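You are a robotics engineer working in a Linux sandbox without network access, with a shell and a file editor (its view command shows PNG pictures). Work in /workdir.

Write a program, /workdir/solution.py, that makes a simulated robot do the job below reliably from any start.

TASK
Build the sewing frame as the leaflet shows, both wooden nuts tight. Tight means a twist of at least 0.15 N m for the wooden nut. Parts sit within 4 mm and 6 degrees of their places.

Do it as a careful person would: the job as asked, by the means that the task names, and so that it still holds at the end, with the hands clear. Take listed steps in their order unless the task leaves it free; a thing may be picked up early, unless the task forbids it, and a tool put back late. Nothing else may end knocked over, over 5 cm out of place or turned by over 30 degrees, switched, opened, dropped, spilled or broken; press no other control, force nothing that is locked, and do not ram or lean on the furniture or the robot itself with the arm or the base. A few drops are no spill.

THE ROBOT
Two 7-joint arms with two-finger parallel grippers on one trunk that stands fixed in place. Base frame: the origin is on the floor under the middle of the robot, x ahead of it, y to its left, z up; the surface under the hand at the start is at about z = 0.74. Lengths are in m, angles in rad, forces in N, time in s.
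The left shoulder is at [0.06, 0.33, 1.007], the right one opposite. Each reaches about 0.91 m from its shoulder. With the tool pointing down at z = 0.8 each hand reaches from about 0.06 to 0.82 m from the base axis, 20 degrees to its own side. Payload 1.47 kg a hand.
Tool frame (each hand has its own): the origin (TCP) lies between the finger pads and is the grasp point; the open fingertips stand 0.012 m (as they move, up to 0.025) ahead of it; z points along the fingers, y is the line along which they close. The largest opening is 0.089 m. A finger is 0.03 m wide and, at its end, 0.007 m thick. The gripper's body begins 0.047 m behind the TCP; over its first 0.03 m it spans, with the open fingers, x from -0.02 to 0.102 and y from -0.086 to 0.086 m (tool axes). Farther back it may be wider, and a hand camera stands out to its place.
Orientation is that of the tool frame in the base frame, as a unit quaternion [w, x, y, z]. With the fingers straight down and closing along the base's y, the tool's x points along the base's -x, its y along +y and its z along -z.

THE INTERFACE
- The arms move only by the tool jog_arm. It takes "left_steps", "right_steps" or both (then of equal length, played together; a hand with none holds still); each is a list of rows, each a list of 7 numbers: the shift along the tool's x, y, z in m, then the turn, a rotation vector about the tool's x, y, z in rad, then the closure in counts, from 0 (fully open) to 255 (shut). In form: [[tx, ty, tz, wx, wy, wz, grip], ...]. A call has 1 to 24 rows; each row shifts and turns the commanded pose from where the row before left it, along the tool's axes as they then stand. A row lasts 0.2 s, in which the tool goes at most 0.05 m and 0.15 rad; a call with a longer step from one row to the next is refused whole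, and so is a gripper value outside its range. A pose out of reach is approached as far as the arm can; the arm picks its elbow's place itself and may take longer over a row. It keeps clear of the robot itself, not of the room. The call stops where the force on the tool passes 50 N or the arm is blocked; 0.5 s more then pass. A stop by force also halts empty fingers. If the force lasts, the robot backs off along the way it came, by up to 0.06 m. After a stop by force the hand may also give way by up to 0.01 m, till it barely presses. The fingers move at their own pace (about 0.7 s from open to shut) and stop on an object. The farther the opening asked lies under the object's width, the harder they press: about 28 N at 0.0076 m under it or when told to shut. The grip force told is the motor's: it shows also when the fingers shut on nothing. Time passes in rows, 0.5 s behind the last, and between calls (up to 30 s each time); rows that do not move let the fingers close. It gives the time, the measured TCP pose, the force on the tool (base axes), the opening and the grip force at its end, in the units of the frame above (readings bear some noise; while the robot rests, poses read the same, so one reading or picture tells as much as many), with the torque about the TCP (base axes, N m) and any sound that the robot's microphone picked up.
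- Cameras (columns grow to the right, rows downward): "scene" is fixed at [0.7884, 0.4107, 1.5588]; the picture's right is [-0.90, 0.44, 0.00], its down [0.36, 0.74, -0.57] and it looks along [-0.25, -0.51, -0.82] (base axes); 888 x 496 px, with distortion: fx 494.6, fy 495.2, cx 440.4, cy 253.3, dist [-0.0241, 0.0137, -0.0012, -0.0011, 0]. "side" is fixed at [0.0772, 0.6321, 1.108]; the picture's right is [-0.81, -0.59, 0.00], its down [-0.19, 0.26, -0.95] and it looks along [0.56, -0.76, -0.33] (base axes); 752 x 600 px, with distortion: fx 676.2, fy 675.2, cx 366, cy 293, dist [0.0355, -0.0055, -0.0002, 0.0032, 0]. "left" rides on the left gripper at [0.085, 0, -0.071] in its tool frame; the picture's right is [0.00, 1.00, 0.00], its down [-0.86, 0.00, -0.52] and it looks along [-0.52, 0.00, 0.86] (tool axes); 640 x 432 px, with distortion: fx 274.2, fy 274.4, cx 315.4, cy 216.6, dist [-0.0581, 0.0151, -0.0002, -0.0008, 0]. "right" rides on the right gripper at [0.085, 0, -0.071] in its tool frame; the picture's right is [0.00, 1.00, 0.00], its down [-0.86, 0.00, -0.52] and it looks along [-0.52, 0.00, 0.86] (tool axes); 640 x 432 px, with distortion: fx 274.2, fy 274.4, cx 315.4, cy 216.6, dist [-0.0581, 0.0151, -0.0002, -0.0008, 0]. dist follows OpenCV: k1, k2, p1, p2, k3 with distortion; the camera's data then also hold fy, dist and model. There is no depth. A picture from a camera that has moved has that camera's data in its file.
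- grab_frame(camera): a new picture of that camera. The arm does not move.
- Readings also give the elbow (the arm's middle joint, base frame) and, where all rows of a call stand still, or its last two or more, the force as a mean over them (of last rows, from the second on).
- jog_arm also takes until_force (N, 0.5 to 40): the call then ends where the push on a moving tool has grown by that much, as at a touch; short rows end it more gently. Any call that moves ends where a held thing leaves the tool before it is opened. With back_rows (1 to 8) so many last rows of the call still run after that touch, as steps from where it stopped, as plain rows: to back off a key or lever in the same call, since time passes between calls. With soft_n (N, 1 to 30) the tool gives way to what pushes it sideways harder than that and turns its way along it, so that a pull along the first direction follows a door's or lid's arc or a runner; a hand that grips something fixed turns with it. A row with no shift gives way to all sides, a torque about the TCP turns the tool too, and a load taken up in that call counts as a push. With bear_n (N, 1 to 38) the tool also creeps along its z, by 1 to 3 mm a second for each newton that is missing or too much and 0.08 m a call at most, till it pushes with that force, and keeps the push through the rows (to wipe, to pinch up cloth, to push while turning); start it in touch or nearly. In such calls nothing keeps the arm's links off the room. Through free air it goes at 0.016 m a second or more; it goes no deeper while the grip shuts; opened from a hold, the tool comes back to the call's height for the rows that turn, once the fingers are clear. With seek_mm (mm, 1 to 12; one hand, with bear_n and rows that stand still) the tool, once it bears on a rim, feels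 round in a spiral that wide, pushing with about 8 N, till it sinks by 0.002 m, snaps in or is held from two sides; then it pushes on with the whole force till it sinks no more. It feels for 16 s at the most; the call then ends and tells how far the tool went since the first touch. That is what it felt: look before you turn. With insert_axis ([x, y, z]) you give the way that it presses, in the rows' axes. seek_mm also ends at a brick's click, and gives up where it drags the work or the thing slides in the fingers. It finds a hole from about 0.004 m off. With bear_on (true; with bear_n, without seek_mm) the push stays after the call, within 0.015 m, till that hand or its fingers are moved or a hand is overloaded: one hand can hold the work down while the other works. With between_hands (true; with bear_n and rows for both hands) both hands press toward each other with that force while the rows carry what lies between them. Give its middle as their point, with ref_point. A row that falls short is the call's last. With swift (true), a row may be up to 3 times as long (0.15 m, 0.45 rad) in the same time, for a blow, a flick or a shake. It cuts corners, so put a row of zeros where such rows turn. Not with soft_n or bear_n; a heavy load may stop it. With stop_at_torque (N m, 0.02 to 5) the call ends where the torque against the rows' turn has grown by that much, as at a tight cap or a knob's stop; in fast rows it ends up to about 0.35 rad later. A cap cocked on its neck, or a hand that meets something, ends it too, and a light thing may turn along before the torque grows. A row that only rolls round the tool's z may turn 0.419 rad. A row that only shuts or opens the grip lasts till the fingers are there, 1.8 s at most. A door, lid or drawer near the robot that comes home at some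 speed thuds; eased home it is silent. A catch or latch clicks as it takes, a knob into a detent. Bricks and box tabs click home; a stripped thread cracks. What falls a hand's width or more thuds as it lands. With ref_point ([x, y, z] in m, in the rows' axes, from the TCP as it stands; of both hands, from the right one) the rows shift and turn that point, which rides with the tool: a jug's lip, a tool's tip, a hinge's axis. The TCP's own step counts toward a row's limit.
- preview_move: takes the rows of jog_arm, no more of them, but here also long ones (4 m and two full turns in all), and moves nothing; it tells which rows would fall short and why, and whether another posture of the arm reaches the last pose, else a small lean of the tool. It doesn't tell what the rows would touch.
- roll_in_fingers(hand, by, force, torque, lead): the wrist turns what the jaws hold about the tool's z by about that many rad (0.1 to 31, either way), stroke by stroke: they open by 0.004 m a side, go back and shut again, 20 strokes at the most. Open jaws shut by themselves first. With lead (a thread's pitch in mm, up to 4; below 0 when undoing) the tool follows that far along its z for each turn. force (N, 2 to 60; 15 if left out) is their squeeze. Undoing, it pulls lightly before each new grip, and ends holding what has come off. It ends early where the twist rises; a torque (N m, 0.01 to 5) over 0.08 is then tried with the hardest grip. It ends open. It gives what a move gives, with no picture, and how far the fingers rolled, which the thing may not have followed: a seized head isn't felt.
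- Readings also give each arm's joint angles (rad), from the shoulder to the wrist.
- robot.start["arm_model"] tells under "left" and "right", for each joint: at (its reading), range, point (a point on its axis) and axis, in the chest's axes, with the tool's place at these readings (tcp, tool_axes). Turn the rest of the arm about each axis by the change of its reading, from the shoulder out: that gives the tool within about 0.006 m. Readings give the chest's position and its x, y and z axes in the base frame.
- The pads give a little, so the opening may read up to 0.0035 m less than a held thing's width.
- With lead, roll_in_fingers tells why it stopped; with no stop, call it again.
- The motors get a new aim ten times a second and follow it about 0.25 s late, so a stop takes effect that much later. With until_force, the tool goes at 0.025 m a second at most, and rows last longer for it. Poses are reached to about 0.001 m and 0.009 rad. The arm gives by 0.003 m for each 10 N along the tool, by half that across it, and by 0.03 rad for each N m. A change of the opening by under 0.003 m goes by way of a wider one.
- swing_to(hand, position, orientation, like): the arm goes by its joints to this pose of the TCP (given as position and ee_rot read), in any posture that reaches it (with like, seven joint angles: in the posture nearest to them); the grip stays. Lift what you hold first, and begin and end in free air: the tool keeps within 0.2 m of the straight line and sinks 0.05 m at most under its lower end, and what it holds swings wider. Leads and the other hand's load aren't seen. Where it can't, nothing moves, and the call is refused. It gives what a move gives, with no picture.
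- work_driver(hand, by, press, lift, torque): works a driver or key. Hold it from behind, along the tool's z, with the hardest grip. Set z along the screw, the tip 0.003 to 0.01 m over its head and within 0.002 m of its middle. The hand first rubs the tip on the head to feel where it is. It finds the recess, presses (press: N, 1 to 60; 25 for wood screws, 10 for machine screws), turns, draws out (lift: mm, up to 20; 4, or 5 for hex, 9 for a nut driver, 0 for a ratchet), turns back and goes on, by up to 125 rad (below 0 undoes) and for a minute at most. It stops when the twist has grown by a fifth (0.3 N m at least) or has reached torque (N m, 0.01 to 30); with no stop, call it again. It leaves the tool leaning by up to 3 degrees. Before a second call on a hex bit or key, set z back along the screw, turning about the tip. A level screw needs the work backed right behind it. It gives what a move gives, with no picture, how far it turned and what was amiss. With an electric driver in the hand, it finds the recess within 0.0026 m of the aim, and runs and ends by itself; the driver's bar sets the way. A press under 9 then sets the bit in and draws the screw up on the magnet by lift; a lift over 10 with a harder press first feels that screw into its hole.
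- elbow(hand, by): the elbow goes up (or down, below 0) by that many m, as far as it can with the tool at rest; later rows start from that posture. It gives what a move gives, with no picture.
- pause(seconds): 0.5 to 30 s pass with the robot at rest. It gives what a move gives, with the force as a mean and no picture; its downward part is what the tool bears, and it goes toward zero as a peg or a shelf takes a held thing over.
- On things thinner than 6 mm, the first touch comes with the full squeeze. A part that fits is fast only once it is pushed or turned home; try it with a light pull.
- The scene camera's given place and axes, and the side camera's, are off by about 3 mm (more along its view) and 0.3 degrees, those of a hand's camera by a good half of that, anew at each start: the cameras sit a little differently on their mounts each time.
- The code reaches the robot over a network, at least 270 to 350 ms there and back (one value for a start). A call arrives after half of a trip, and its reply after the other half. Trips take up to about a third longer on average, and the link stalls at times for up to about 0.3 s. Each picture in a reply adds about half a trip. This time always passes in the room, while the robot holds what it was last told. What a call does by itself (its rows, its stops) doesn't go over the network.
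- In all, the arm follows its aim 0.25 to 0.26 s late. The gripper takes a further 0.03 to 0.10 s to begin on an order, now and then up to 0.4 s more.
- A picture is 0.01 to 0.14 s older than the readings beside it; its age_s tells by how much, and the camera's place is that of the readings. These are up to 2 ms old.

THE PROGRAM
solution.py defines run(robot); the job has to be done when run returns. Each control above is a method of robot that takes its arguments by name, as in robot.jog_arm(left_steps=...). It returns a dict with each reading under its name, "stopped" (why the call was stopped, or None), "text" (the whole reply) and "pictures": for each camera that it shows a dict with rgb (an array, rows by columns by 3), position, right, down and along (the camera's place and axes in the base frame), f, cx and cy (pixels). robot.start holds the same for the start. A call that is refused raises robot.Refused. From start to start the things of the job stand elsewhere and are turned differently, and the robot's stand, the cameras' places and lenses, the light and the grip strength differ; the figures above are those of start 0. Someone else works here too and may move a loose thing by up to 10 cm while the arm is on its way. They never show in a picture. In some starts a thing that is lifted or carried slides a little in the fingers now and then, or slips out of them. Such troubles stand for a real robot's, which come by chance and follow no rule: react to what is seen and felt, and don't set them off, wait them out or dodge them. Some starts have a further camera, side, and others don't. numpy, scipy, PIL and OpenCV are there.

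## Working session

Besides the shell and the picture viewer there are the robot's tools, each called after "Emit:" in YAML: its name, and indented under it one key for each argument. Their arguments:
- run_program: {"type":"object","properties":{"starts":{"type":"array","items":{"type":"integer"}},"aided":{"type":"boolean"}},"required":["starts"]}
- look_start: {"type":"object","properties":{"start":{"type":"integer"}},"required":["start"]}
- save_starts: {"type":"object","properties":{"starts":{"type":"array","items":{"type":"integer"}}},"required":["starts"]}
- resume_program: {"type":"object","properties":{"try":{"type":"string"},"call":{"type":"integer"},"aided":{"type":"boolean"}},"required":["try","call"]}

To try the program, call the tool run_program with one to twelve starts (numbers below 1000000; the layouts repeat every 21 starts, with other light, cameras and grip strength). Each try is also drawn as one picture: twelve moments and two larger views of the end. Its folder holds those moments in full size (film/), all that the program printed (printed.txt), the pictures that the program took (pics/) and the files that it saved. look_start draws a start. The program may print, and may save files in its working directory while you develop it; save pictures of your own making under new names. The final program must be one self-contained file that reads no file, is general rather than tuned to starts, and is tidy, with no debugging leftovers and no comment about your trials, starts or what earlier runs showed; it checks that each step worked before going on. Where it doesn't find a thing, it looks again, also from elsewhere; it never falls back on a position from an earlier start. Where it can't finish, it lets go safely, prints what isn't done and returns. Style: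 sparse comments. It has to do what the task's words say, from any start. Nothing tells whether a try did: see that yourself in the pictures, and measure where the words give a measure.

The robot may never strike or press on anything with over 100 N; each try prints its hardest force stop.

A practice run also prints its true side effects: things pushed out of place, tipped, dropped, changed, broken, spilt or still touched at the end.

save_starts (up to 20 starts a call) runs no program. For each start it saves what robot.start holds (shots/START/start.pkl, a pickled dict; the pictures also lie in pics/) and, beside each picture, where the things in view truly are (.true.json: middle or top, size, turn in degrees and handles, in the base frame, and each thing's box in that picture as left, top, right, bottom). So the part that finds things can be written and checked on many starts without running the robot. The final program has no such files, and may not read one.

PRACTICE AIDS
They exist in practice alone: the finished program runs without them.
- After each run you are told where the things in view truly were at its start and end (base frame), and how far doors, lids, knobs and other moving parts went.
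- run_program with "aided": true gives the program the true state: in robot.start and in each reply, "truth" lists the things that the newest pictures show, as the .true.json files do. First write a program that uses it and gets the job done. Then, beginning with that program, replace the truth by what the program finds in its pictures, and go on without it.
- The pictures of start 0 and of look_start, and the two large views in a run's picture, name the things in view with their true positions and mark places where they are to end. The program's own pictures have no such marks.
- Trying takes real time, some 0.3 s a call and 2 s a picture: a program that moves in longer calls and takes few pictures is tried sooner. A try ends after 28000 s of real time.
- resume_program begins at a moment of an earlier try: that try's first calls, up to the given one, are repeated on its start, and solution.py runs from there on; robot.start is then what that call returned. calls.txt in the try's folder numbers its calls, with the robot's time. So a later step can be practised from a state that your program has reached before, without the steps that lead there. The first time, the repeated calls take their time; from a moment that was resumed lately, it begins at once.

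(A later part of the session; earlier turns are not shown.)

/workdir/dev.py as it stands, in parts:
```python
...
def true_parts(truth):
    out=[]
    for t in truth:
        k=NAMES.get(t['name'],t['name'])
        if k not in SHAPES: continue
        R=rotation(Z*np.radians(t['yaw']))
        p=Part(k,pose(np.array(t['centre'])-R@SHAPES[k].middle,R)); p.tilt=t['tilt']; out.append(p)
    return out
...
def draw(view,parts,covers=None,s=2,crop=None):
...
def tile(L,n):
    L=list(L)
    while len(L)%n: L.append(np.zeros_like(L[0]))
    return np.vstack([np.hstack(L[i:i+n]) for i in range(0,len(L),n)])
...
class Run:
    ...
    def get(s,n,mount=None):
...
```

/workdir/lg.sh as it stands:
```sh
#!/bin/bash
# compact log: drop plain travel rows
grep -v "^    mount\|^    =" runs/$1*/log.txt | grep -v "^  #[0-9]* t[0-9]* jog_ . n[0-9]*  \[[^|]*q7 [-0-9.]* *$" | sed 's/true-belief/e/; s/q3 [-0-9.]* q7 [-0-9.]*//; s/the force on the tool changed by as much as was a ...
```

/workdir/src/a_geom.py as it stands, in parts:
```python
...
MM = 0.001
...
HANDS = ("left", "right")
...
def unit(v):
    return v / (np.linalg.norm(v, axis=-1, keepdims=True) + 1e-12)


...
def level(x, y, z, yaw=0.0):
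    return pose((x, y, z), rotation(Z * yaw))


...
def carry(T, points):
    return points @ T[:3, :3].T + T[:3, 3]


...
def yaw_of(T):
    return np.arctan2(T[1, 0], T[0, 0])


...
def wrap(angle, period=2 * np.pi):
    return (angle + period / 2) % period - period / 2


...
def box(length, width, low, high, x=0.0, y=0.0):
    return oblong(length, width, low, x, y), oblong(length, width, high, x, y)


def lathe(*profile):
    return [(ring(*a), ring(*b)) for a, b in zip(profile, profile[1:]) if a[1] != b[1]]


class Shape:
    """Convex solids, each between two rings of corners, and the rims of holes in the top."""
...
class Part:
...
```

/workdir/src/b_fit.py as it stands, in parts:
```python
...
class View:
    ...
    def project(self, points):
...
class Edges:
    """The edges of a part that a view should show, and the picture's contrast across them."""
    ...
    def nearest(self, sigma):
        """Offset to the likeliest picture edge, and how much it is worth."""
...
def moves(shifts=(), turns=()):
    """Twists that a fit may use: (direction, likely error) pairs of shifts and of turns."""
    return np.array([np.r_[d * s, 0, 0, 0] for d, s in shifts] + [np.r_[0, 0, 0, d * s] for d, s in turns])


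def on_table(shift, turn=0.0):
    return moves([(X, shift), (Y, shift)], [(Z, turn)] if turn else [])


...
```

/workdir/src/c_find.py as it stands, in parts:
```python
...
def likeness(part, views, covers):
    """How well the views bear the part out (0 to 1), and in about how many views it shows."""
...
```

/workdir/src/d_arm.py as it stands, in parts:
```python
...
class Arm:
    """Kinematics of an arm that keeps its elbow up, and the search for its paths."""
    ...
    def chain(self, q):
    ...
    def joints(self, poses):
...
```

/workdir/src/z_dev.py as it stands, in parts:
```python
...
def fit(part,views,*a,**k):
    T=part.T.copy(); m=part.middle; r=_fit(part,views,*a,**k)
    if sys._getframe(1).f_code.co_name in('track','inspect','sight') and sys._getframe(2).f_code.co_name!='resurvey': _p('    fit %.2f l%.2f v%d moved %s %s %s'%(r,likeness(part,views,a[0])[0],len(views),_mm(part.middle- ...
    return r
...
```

```bash
cd /workdir && export OMP_NUM_THREADS=1 OPENBLAS_NUM_THREADS=1 && python - <<'E'
from dev import *
out,pos=pickle.load(open('runs/013_start13/exp.pkl','rb')); st=pickle.load(open('runs/013_start13/start.pkl','rb'))
A={h:Arm(h,st) for h in HANDS}
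last=None; line=''
for h,k,tag,T,q,el in out:
    a=A[h]; q0=a.joints(T[None])[0]; p=a.chain(q0)[2][0]; pa=a.chain(q[None])[2][0]
    ax=unit(p[5]-a.shoulder); u=p[3]-a.shoulder; w=pa[3]-a.shoulder; u=unit(u-ax*(u@ax)); w=unit(w-ax*(w@ax))
    sw=np.degrees(np.arctan2(np.cross(u,w)@ax,u@w))
    if (h,k)!=last: print(line); line='%s %2d '%(h[0],k); last=(h,k)
    line+=' | %s sw%4.0f d%3.0f q2 %.1f q3 %.1f q7 %.1f'%(tag[:9]*(tag!='go'),sw,1000*np.linalg.norm(pa[3]-p[3]),q[1],q[2],q[6])
print(line)
for fb in (0,1):
    E=np.array([e for h,f,e in pos if f==fb])*1000
    print(fb,'rms lateral per step',np.sqrt((E[...,:2]**2).sum(-1).mean(0)).round(2),'max',np.linalg.norm(E[...,:2],axis=-1).max(0).round(2),'z',E[...,2].mean(0).round(2),E[...,2].std(0).round(2))
E
```

```text
l  0  |  sw   7 d 30 q2 -0.4 q3 0.2 q7 0.7 |  sw   3 d 12 q2 -0.1 q3 0.4 q7 1.5 |  sw   1 d  3 q2 -0.0 q3 0.4 q7 1.6
l  1  |  sw   0 d  1 q2 -0.0 q3 0.4 q7 1.1 |  sw  -1 d  5 q2 0.0 q3 0.4 q7 0.6 |  sw  -3 d  9 q2 0.1 q3 0.5 q7 0.2
l  2  |  sw  -9 d 27 q2 0.3 q3 0.4 q7 0.8 |  sw -12 d 30 q2 0.4 q3 0.4 q7 1.1
l  3  |  sw -16 d 41 q2 0.5 q3 0.5 q7 0.6 |  sw -20 d 50 q2 0.5 q3 0.6 q7 0.1 |  sw -26 d 60 q2 0.6 q3 0.7 q7 -0.4 |  sw -32 d 71 q2 0.6 q3 0.8 q7 -0.8 | elbow 1.6 sw  -9 d 20 q2 0.5 q3 0.3 q7 -1.0
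l  5  |  sw  -5 d 17 q2 0.3 q3 0.3 q7 -1.3 |  sw  -5 d 16 q2 0.3 q3 0.3 q7 -1.5
l  6  |  sw  -4 d 13 q2 0.3 q3 0.2 q7 -0.9 |  sw  -3 d 11 q2 0.3 q3 0.2 q7 -0.2 |  sw  -3 d  8 q2 0.3 q3 0.1 q7 0.5 |  sw  -2 d  4 q2 0.4 q3 0.1 q7 1.1
l  8  |  sw  -1 d  4 q2 0.2 q3 0.1 q7 0.5 |  sw  -0 d  1 q2 0.0 q3 0.0 q7 -0.3 |  sw  -0 d  1 q2 -0.1 q3 -0.1 q7 -1.1
l  9  |  sw   0 d  0 q2 0.1 q3 -0.0 q7 -1.4 |  sw  -0 d  1 q2 0.1 q3 0.0 q7 -1.5
l 10  |  sw  -0 d  0 q2 0.1 q3 0.0 q7 -1.0 |  sw   0 d  2 q2 0.2 q3 -0.0 q7 -0.4 |  sw   2 d  8 q2 0.2 q3 -0.2 q7 0.1 |  sw   3 d 11 q2 0.2 q3 -0.2 q7 0.7 |  sw   4 d 14 q2 0.2 q3 -0.3 q7 1.0
l 11  |  sw  -3 d 12 q2 -0.3 q3 -0.1 q7 1.4 |  sw  -3 d 15 q2 -0.4 q3 -0.1 q7 1.5 | elbow 1.1 sw  -3 d 15 q2 -0.4 q3 -0.1 q7 1.5
l 12  |  sw   0 d  1 q2 -0.2 q3 0.0 q7 1.3 |  sw  -0 d  2 q2 0.1 q3 0.1 q7 1.2 |  sw  -3 d  8 q2 0.3 q3 0.2 q7 1.1
l 13  |  sw  -0 d  1 q2 0.1 q3 0.0 q7 1.5
l 14  |  sw   0 d  0 q2 -0.0 q3 0.0 q7 0.8 |  sw  -1 d  3 q2 -0.2 q3 -0.1 q7 0.2 |  sw  -3 d 12 q2 -0.3 q3 -0.2 q7 -0.3
l 15  |  sw  -2 d  7 q2 -0.3 q3 -0.1 q7 0.3 |  sw   2 d  9 q2 -0.4 q3 0.1 q7 0.8 |  sw   6 d 27 q2 -0.4 q3 0.2 q7 1.4 |  sw   7 d 32 q2 -0.4 q3 0.2 q7 1.5 | elbow 1.1 sw   7 d 32 q2 -0.4 q3 0.2 q7 1.5
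l 16  |  sw   2 d  8 q2 -0.3 q3 0.1 q7 0.9 |  sw  -0 d  0 q2 -0.1 q3 -0.0 q7 0.3 |  sw   0 d  1 q2 0.1 q3 -0.1 q7 -0.3 |  sw   0 d  1 q2 0.3 q3 -0.0 q7 -0.9 |  sw   0 d  1 q2 0.4 q3 -0.0 q7 -1.3
l 17  |  sw   0 d  0 q2 0.0 q3 -0.0 q7 -0.9 |  sw  -0 d  2 q2 -0.3 q3 -0.0 q7 -0.6 |  sw  -1 d  4 q2 -0.4 q3 -0.0 q7 -0.5
l 18  |  sw  -0 d  1 q2 -0.1 q3 -0.0 q7 -0.9 |  sw  -1 d  3 q2 0.3 q3 0.0 q7 -1.4 |  sw  -5 d  6 q2 0.7 q3 0.1 q7 -1.7
l 19  |  sw  -1 d  2 q2 0.5 q3 0.0 q7 -1.2 |  sw  -0 d  0 q2 0.3 q3 0.0 q7 -0.7 |  sw   0 d  1 q2 0.2 q3 -0.0 q7 -0.5 | elbow 1.1 sw   0 d  0 q2 0.2 q3 -0.0 q7 -0.6
l 20  |  sw   1 d  3 q2 0.2 q3 -0.1 q7 -0.1 |  sw   1 d  5 q2 0.1 q3 -0.1 q7 0.4 |  sw   1 d  5 q2 0.1 q3 -0.2 q7 0.6
l 21  |  sw   1 d  4 q2 0.1 q3 -0.2 q7 1.1 |  sw   0 d  2 q2 0.0 q3 -0.2 q7 1.5 |  sw   0 d  1 q2 0.0 q3 -0.2 q7 1.8
l 22  |  sw   0 d  1 q2 0.1 q3 -0.1 q7 1.5 |  sw   1 d  4 q2 0.2 q3 -0.1 q7 1.2 |  sw   1 d  4 q2 0.2 q3 -0.1 q7 1.1
l 23  |  sw  -1 d  2 q2 -0.1 q3 -0.1 q7 0.7 | elbow 1.2 sw  -1 d  2 q2 -0.1 q3 -0.1 q7 0.7
l 24  |  sw  -1 d  6 q2 -0.1 q3 -0.2 q7 0.0 |  sw  -0 d  0 q2 -0.0 q3 -0.4 q7 -0.5
l 25  |  sw   2 d  6 q2 0.1 q3 -0.2 q7 -0.6 |  sw   4 d 12 q2 0.4 q3 -0.2 q7 -0.8 |  sw   4 d 11 q2 0.4 q3 -0.2 q7 -0.8
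r  0  |  sw   1 d  2 q2 -0.5 q3 -0.0 q7 -0.3 |  sw   1 d  4 q2 -0.4 q3 -0.0 q7 -0.8 |  sw   1 d  2 q2 -0.2 q3 -0.0 q7 -1.2
r  1  |  sw  -1 d  2 q2 0.2 q3 -0.1 q7 -0.8 |  sw  -1 d  4 q2 0.3 q3 -0.1 q7 -0.8
r  2  |  sw  -0 d  1 q2 0.1 q3 -0.1 q7 -0.0 |  sw  -0 d  0 q2 -0.1 q3 0.0 q7 0.7 |  sw  -2 d  7 q2 -0.2 q3 0.1 q7 1.4
r  5  |  sw   2 d  7 q2 0.2 q3 0.2 q7 1.3 |  sw   2 d  5 q2 0.5 q3 0.1 q7 1.2
r  6  |  sw   1 d  4 q2 0.1 q3 0.1 q7 0.6 |  sw  -0 d  1 q2 -0.1 q3 0.0 q7 -0.2 |  sw   3 d 11 q2 -0.3 q3 -0.1 q7 -0.8
r  7  |  sw  -2 d  9 q2 -0.3 q3 0.1 q7 -0.1 |  sw  -5 d 21 q2 -0.2 q3 0.3 q7 0.7 |  sw  -2 d  6 q2 -0.0 q3 0.5 q7 1.4 | elbow 1.1 sw  -2 d  7 q2 -0.1 q3 0.5 q7 1.4
r  8  |  sw  10 d 29 q2 0.3 q3 0.5 q7 0.9 |  sw  18 d 37 q2 0.6 q3 0.5 q7 0.6
r  9  |  sw  23 d 44 q2 0.6 q3 0.6 q7 0.0 |  sw  28 d 48 q2 0.7 q3 0.7 q7 -0.5 |  sw  34 d 49 q2 0.8 q3 0.7 q7 -1.0 |  sw  40 d 42 q2 0.8 q3 0.8 q7 -1.5
r 10  |  sw  31 d 59 q2 0.7 q3 0.8 q7 -1.3 |  sw  26 d 57 q2 0.6 q3 0.7 q7 -1.2
r 11  |  sw   2 d  8 q2 0.0 q3 0.8 q7 -1.3 |  sw -13 d 58 q2 -0.4 q3 0.5 q7 -1.6 | elbow 1.5 sw  -2 d  9 q2 -0.3 q3 0.1 q7 -1.5
r 12  |  sw   3 d 10 q2 0.2 q3 0.3 q7 -1.0 |  sw   9 d 19 q2 0.5 q3 0.3 q7 -0.8
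r 13  |  sw   6 d 14 q2 0.5 q3 0.2 q7 -0.2 |  sw   4 d 10 q2 0.4 q3 0.2 q7 0.4 |  sw   2 d  6 q2 0.3 q3 0.1 q7 1.0 |  sw   2 d  5 q2 0.3 q3 0.1 q7 1.3
r 14  |  sw   2 d  6 q2 0.2 q3 0.1 q7 0.8 |  sw   1 d  5 q2 0.1 q3 0.2 q7 0.2 |  sw   1 d  3 q2 0.1 q3 0.2 q7 -0.4 |  sw   1 d  2 q2 0.0 q3 0.2 q7 -0.5
r 15  |  sw   3 d  9 q2 0.3 q3 0.2 q7 -0.8 |  sw   4 d 11 q2 0.4 q3 0.2 q7 -1.0 | elbow 1.1 sw   4 d 10 q2 0.4 q3 0.2 q7 -1.0
r 16  |  sw  -2 d  8 q2 -0.2 q3 0.1 q7 -1.1 |  sw  -1 d  6 q2 -0.6 q3 0.0 q7 -1.1
r 17  |  sw  -2 d  9 q2 -0.2 q3 0.2 q7 -0.9 |  sw   7 d 20 q2 0.3 q3 0.3 q7 -0.7 |  sw  11 d 23 q2 0.6 q3 0.3 q7 -0.6
r 18  |  sw   4 d 13 q2 0.2 q3 0.2 q7 -0.4 |  sw  -1 d  3 q2 -0.1 q3 0.2 q7 -0.2 |  sw  -2 d  9 q2 -0.3 q3 0.1 q7 -0.1
r 19  |  sw  -0 d  1 q2 -0.0 q3 0.2 q7 0.6 |  sw   5 d 15 q2 0.3 q3 0.2 q7 1.2 |  sw   7 d 14 q2 0.6 q3 0.2 q7 1.6 | elbow 1.2 sw   7 d 14 q2 0.6 q3 0.2 q7 1.6
r 20  |  sw   9 d 22 q2 0.5 q3 0.3 q7 1.1 |  sw   9 d 27 q2 0.4 q3 0.4 q7 0.5 |  sw   8 d 26 q2 0.3 q3 0.5 q7 -0.2 |  sw   6 d 19 q2 0.2 q3 0.5 q7 -0.8 |  sw   2 d  7 q2 0.1 q3 0.5 q7 -1.5 |  sw  -0 d  2 q2 -0.0 q3 0.5 q7 -2.0
r 21  |  sw   7 d 22 q2 0.2 q3 0.5 q7 -1.6 |  sw  12 d 28 q2 0.4 q3 0.4 q7 -1.4
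r 22  |  sw   5 d 18 q2 0.2 q3 0.4 q7 -0.9 |  sw   0 d  1 q2 0.0 q3 0.5 q7 -0.3
r 23  |  sw   2 d  6 q2 0.1 q3 0.5 q7 -0.9 |  sw   2 d  7 q2 0.1 q3 0.5 q7 -1.0 | elbow 1.1 sw   2 d  7 q2 0.1 q3 0.5 q7 -1.0
r 25  |  sw   5 d 19 q2 0.2 q3 0.4 q7 -0.3 |  sw   8 d 25 q2 0.3 q3 0.4 q7 0.3 |  sw   9 d 23 q2 0.4 q3 0.3 q7 0.9 |  sw   8 d 20 q2 0.5 q3 0.3 q7 1.1
0 rms lateral per step [1.38 1.19 1.04 0.81] max [3.15 3.12 2.49 1.52] z [ 0.3  -0.1  -0.11  0.05] [0.95 0.6  0.62 0.66]
1 rms lateral per step [1.3  1.25 1.36 0.96] max [2.86 2.1  3.5  1.89] z [-0.11 -0.11 -0.1  -0.06] [0.97 0.91 0.8  0.77]
```

```bash
cd /workdir && export OMP_NUM_THREADS=1 OPENBLAS_NUM_THREADS=1
cat > t12.py <<'E'
from dev import *
import sys
def turn(up,views,covers):
    trials=[]
    for turn in np.arange(6)*np.pi/12:
        trial=Part('tenon',up.T@level(0,0,0,turn)); x,y,z=trial.T[:3,:3].T
        across=views[0].T[:3,0]
        fit(trial,views,covers,moves([(across,2.5*MM),(views[0].T[:3,1],2.5*MM)],[(z,0.14)]))
        peg=Part('tenon',trial.T,SQ); s=0;w=0
        for v in views:
            e=Edges(v,peg,covers+[Part('c',trial.T,CO)],3); off,worth=e.nearest(1.5); s+=(e.weight*worth*np.exp(-(off/0.8)**2)).sum(); w+=e.weight.sum()
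        trials.append((likeness(trial,views,covers)[0],s/max(w,1),s,trial.T))
    return trials
SQ=Shape([box(18,18,0,22)],spacing=1); CO=Shape(lathe((13,24),(13,30)))
for name in sys.argv[1:]:
  r=Run(name)
  for e in r.pics:
    v,P=r.get(e['pics'])
    for u in [q for q in P if q.kind=='upright' and not q.done and q is not v.load]:
        f=carry(u.T,Z*.01)
        if np.linalg.norm(v.project(f)-[320,162])>25 or np.linalg.norm(v.eye-f)>0.33: continue
        cov=[q for q in P if q is not u]
        t=min([t for t in e['truth'] if t['name']=='upright'],key=lambda t:np.linalg.norm(np.array(t['centre'])-u.middle))
        tr=turn(u,[v],cov)
        print(name[-7:],e['pics'],'d%.2f rel %3.0f'%(np.linalg.norm(v.eye-f),wrap(t['yaw']-np.degrees(np.arctan2(*(v.eye-f)[1::-1])),90)),' '.join('%5.1f:%.2f/%.2f'%(wrap(t['yaw']-np.degrees(yaw_of(T)),90),l,s) for l,s,_,T in sorted(tr,key=lambda t:-t[1])))
E
python t12.py 009 010_start16 010_start2 012_start16 012_start13
```

```text
009 19 d0.20 rel  44 -12.7:0.74/0.55 -15.2:0.75/0.51  13.1:0.76/0.44   1.4:0.69/0.41  20.5:0.70/0.38 -28.1:0.67/0.18
009 20 d0.29 rel  40  10.3:0.68/0.54 -17.5:0.65/0.41  -6.2:0.69/0.34  43.0:0.68/0.24 -32.8:0.65/0.14  27.4:0.61/0.09
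009 23 d0.25 rel  10  -0.7:0.76/0.53   3.0:0.73/0.48  15.5:0.69/0.24  33.3:0.69/0.17 -21.8:0.67/0.15 -38.5:0.65/0.15
009 24 d0.30 rel -44  13.2:0.73/0.57 -14.1:0.72/0.42  28.5:0.72/0.27 -30.4:0.71/0.12  44.8:0.68/0.02   3.9:0.74/0.00
start16 19 d0.24 rel  10   0.7:0.77/0.60   2.2:0.76/0.60  26.3:0.66/0.28 -20.1:0.64/0.24  15.6:0.66/0.23 -37.6:0.64/0.19
start16 20 d0.29 rel   2   2.0:0.70/0.24 -14.0:0.62/0.21  15.9:0.62/0.14 -43.3:0.62/0.09  32.0:0.60/0.00 -27.4:0.61/0.00
start16 23 d0.24 rel -43   8.6:0.72/0.49   1.1:0.71/0.45 -12.4:0.71/0.45  24.3:0.66/0.28 -21.8:0.67/0.24  37.4:0.68/0.19
start16 24 d0.30 rel -36 -33.9:0.71/0.25  41.4:0.71/0.03 -18.8:0.69/0.01  25.7:0.70/0.00  11.0:0.72/0.00  -4.2:0.71/0.00
_start2 19 d0.20 rel  23   1.1:0.65/0.41   5.6:0.65/0.40  36.0:0.62/0.26 -44.0:0.61/0.24 -35.8:0.61/0.23 -12.7:0.60/0.15
_start2 20 d0.30 rel  -1 -29.2:0.57/0.33  16.1:0.63/0.30  26.9:0.57/0.28 -14.3:0.56/0.27   0.8:0.56/0.21 -43.7:0.56/0.14
_start2 23 d0.20 rel -10  -2.8:0.72/0.50  -1.5:0.72/0.45 -24.3:0.67/0.28 -13.3:0.60/0.18 -41.7:0.65/0.17  29.2:0.63/0.16
_start2 24 d0.29 rel  43  11.4:0.68/0.67  25.2:0.60/0.45  -0.8:0.65/0.35 -32.5:0.56/0.16  43.4:0.55/0.14 -16.9:0.53/0.07
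start16 7 d0.19 rel  44 -13.9:0.76/0.52   0.6:0.71/0.45  12.8:0.74/0.45  17.9:0.73/0.37 -20.5:0.77/0.35  43.5:0.66/0.21
start16 8 d0.29 rel  32   2.6:0.74/0.65 -13.8:0.65/0.43  16.0:0.60/0.36 -44.1:0.60/0.27  33.2:0.62/0.23 -27.4:0.66/0.11
start16 10 d0.28 rel -28  -1.0:0.73/0.58  -3.2:0.72/0.57  14.3:0.70/0.43  31.1:0.67/0.37 -44.6:0.60/0.26 -20.2:0.61/0.21
start16 12 d0.29 rel  32  -2.2:0.63/0.00 -16.9:0.64/0.00 -32.2:0.65/0.00  43.1:0.64/0.00  28.0:0.62/0.00  13.8:0.65/0.00
start16 13 d0.26 rel -13  -0.7:0.75/0.47   3.5:0.73/0.43 -37.1:0.70/0.33 -30.5:0.71/0.32 -15.1:0.66/0.25  28.5:0.66/0.20
start16 14 d0.30 rel  44  29.1:0.72/0.35  13.3:0.74/0.15 -30.0:0.75/0.14 -14.3:0.74/0.13 -44.2:0.72/0.02  -4.7:0.73/0.01
start16 16 d0.28 rel   2   1.7:0.74/0.75   4.6:0.74/0.62  -3.0:0.75/0.51  44.0:0.67/0.29  19.4:0.61/0.20 -27.9:0.65/0.19
start16 18 d0.29 rel  43   1.9:0.73/0.00 -12.6:0.74/0.00 -27.6:0.73/0.00 -42.5:0.77/0.00  32.1:0.74/0.00  16.7:0.76/0.00
start13 9 d0.20 rel  42 -16.8:0.73/0.53  11.3:0.71/0.53  15.5:0.71/0.44  -2.1:0.66/0.37 -24.7:0.65/0.31 -36.3:0.64/0.14
start13 10 d0.30 rel  43 -15.5:0.67/0.52   9.5:0.67/0.48  42.7:0.64/0.42  28.8:0.65/0.35 -32.3:0.61/0.34  -3.1:0.66/0.20
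start13 12 d0.21 rel -44   0.6:0.64/0.50   9.0:0.71/0.47 -10.1:0.70/0.42  20.9:0.67/0.32  36.6:0.62/0.22 -21.6:0.63/0.21
start13 15 d0.22 rel -34  -0.5:0.73/0.56   0.6:0.73/0.54 -12.5:0.67/0.41  23.5:0.67/0.41 -41.5:0.65/0.24  36.2:0.62/0.23
start13 17 d0.29 rel  41   0.6:0.65/0.00 -14.3:0.67/0.00 -29.5:0.67/0.00 -44.6:0.67/0.00  30.2:0.67/0.00  15.3:0.66/0.00
start13 18 d0.20 rel   6   1.8:0.76/0.59   0.5:0.77/0.54  16.1:0.71/0.29  25.8:0.68/0.15 -29.6:0.62/0.10  36.9:0.64/0.10
start13 19 d0.31 rel -14   1.1:0.72/0.17 -27.4:0.73/0.08 -11.6:0.70/0.05  16.3:0.73/0.04 -43.0:0.68/0.00  31.7:0.71/0.00
start13 21 d0.29 rel -13   1.5:0.72/0.71   0.4:0.72/0.67  -5.4:0.70/0.49 -25.7:0.67/0.41 -37.7:0.69/0.28  29.6:0.59/0.19
start13 23 d0.30 rel -16   0.2:0.75/0.00 -15.2:0.76/0.00 -30.2:0.75/0.00 -44.8:0.75/0.00  30.0:0.77/0.00  15.1:0.74/0.00
```

```bash
cd /workdir && export OMP_NUM_THREADS=1 OPENBLAS_NUM_THREADS=1 && cat > t12.py <<'E'
from dev import *
import sys
S=[]
for name in sys.argv[1:]:
  r=Run(name)
  for e in r.pics:
    v,P=r.get(e['pics'])
    for u in [q for q in P if q.kind=='upright' and not q.done and q is not v.load]:
        f=carry(u.T,Z*.01)
        if np.linalg.norm(v.project(f)-[320,162])>25 or unit(v.eye-f)[2]>0.85: continue
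        t=min([t for t in e['truth'] if t['name']=='upright'],key=lambda t:np.linalg.norm(np.array(t['centre'])-u.middle))
        S.append((v,u,[q for q in P if q is not u],t,wrap(t['yaw']-np.degrees(np.arctan2(*(v.eye-f)[1::-1])),90)))
print('rel',' '.join('%5.0f'%s[4] for s in S))
for size,foot,sh in ((18,0,0),(17.6,0.5,0.15),(17.3,0.5,0.3),(17.3,1,0.3),(17,1,0.4)):
  shape=Shape([box(size,size,foot,22)]+lathe((14-sh,22),(14-sh,30)),spacing=1)
  out=[]
  for v,u,cov,t,rel in S:
    tr=[]
    for turn in np.arange(6)*np.pi/12:
        trial=Part('tenon',u.T@level(0,0,0,turn),shape); z=trial.T[:3,2]
        fit(trial,[v],cov,moves([(v.T[:3,0],2.5*MM),(v.T[:3,1],2.5*MM)],[(z,0.14)]))
        e=Edges(v,trial,cov,3); off,worth=e.nearest(1.5); m=(e.points-trial.T[:3,3])@z<0.0215
        tr.append(((e.weight*worth*np.exp(-(off/0.8)**2))[m].sum()/max(e.weight[m].sum(),1),wrap(t['yaw']-np.degrees(yaw_of(trial.T)),90)))
    out.append(max(tr))
  print(size,foot,sh,' '.join('%5.1f'%o[1] for o in out),'score %.2f'%np.mean([o[0] for o in out]))
E
python t12.py 009 010_start16 010_start2 012_start16 012_start13
```

```text
rel    44    10    10   -43    23   -10    44   -28   -13     2    42   -44   -34     6   -13
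18 0 0 -12.3  -0.9   0.0   8.9   1.4  -2.7 -13.5  -3.0   2.3   1.2 -16.0   0.9  -0.3   2.5   2.2 score 0.59
17.6 0.5 0.15 -11.0  -1.4   1.5   1.3   1.1  -0.8   0.3  -2.5   2.7  -0.5  -1.0   1.2   0.6   0.1   1.6 score 0.66
17.3 0.5 0.3   1.2   1.0   0.8   1.3  -0.4   0.2   1.5   2.1   3.4  -1.3  -1.2   0.7  -0.3  -1.2   2.2 score 0.62
17.3 1 0.3   1.2   0.8   0.8   1.1  -0.4   0.1   1.1   1.8   2.6  -0.9  -1.4   0.2   0.1  -1.2   1.9 score 0.72
17 1 0.4   2.5   0.1  -2.9   0.7  -2.0   0.9   1.8   3.1   3.7   6.7  -1.4  -1.4  -0.1  -2.2   2.7 score 0.67
```

```bash
cd /workdir && export OMP_NUM_THREADS=1 OPENBLAS_NUM_THREADS=1 && python - <<'E'
from dev import *
L=[]
r=Run('012_start16')
for n,s in ((23,4),(24,3),(25,3),(31,4),(33,3),(34,3)):
    v,P=r.get(n)
    u=min([q for q in true_parts(v.e['truth']) if q.kind=='nut'],key=lambda q:np.linalg.norm(q.middle-v.H['T'][:3,3]))
    fit(u,[v],[],on_table(.003,.05))
    L.append(draw(v,[u],[u],s=s,crop=(u.middle-Z*0.01*(s==3),200)))
cv2.imwrite('v/a.png',tile(L,3))
E
```

```text
(no output)
```

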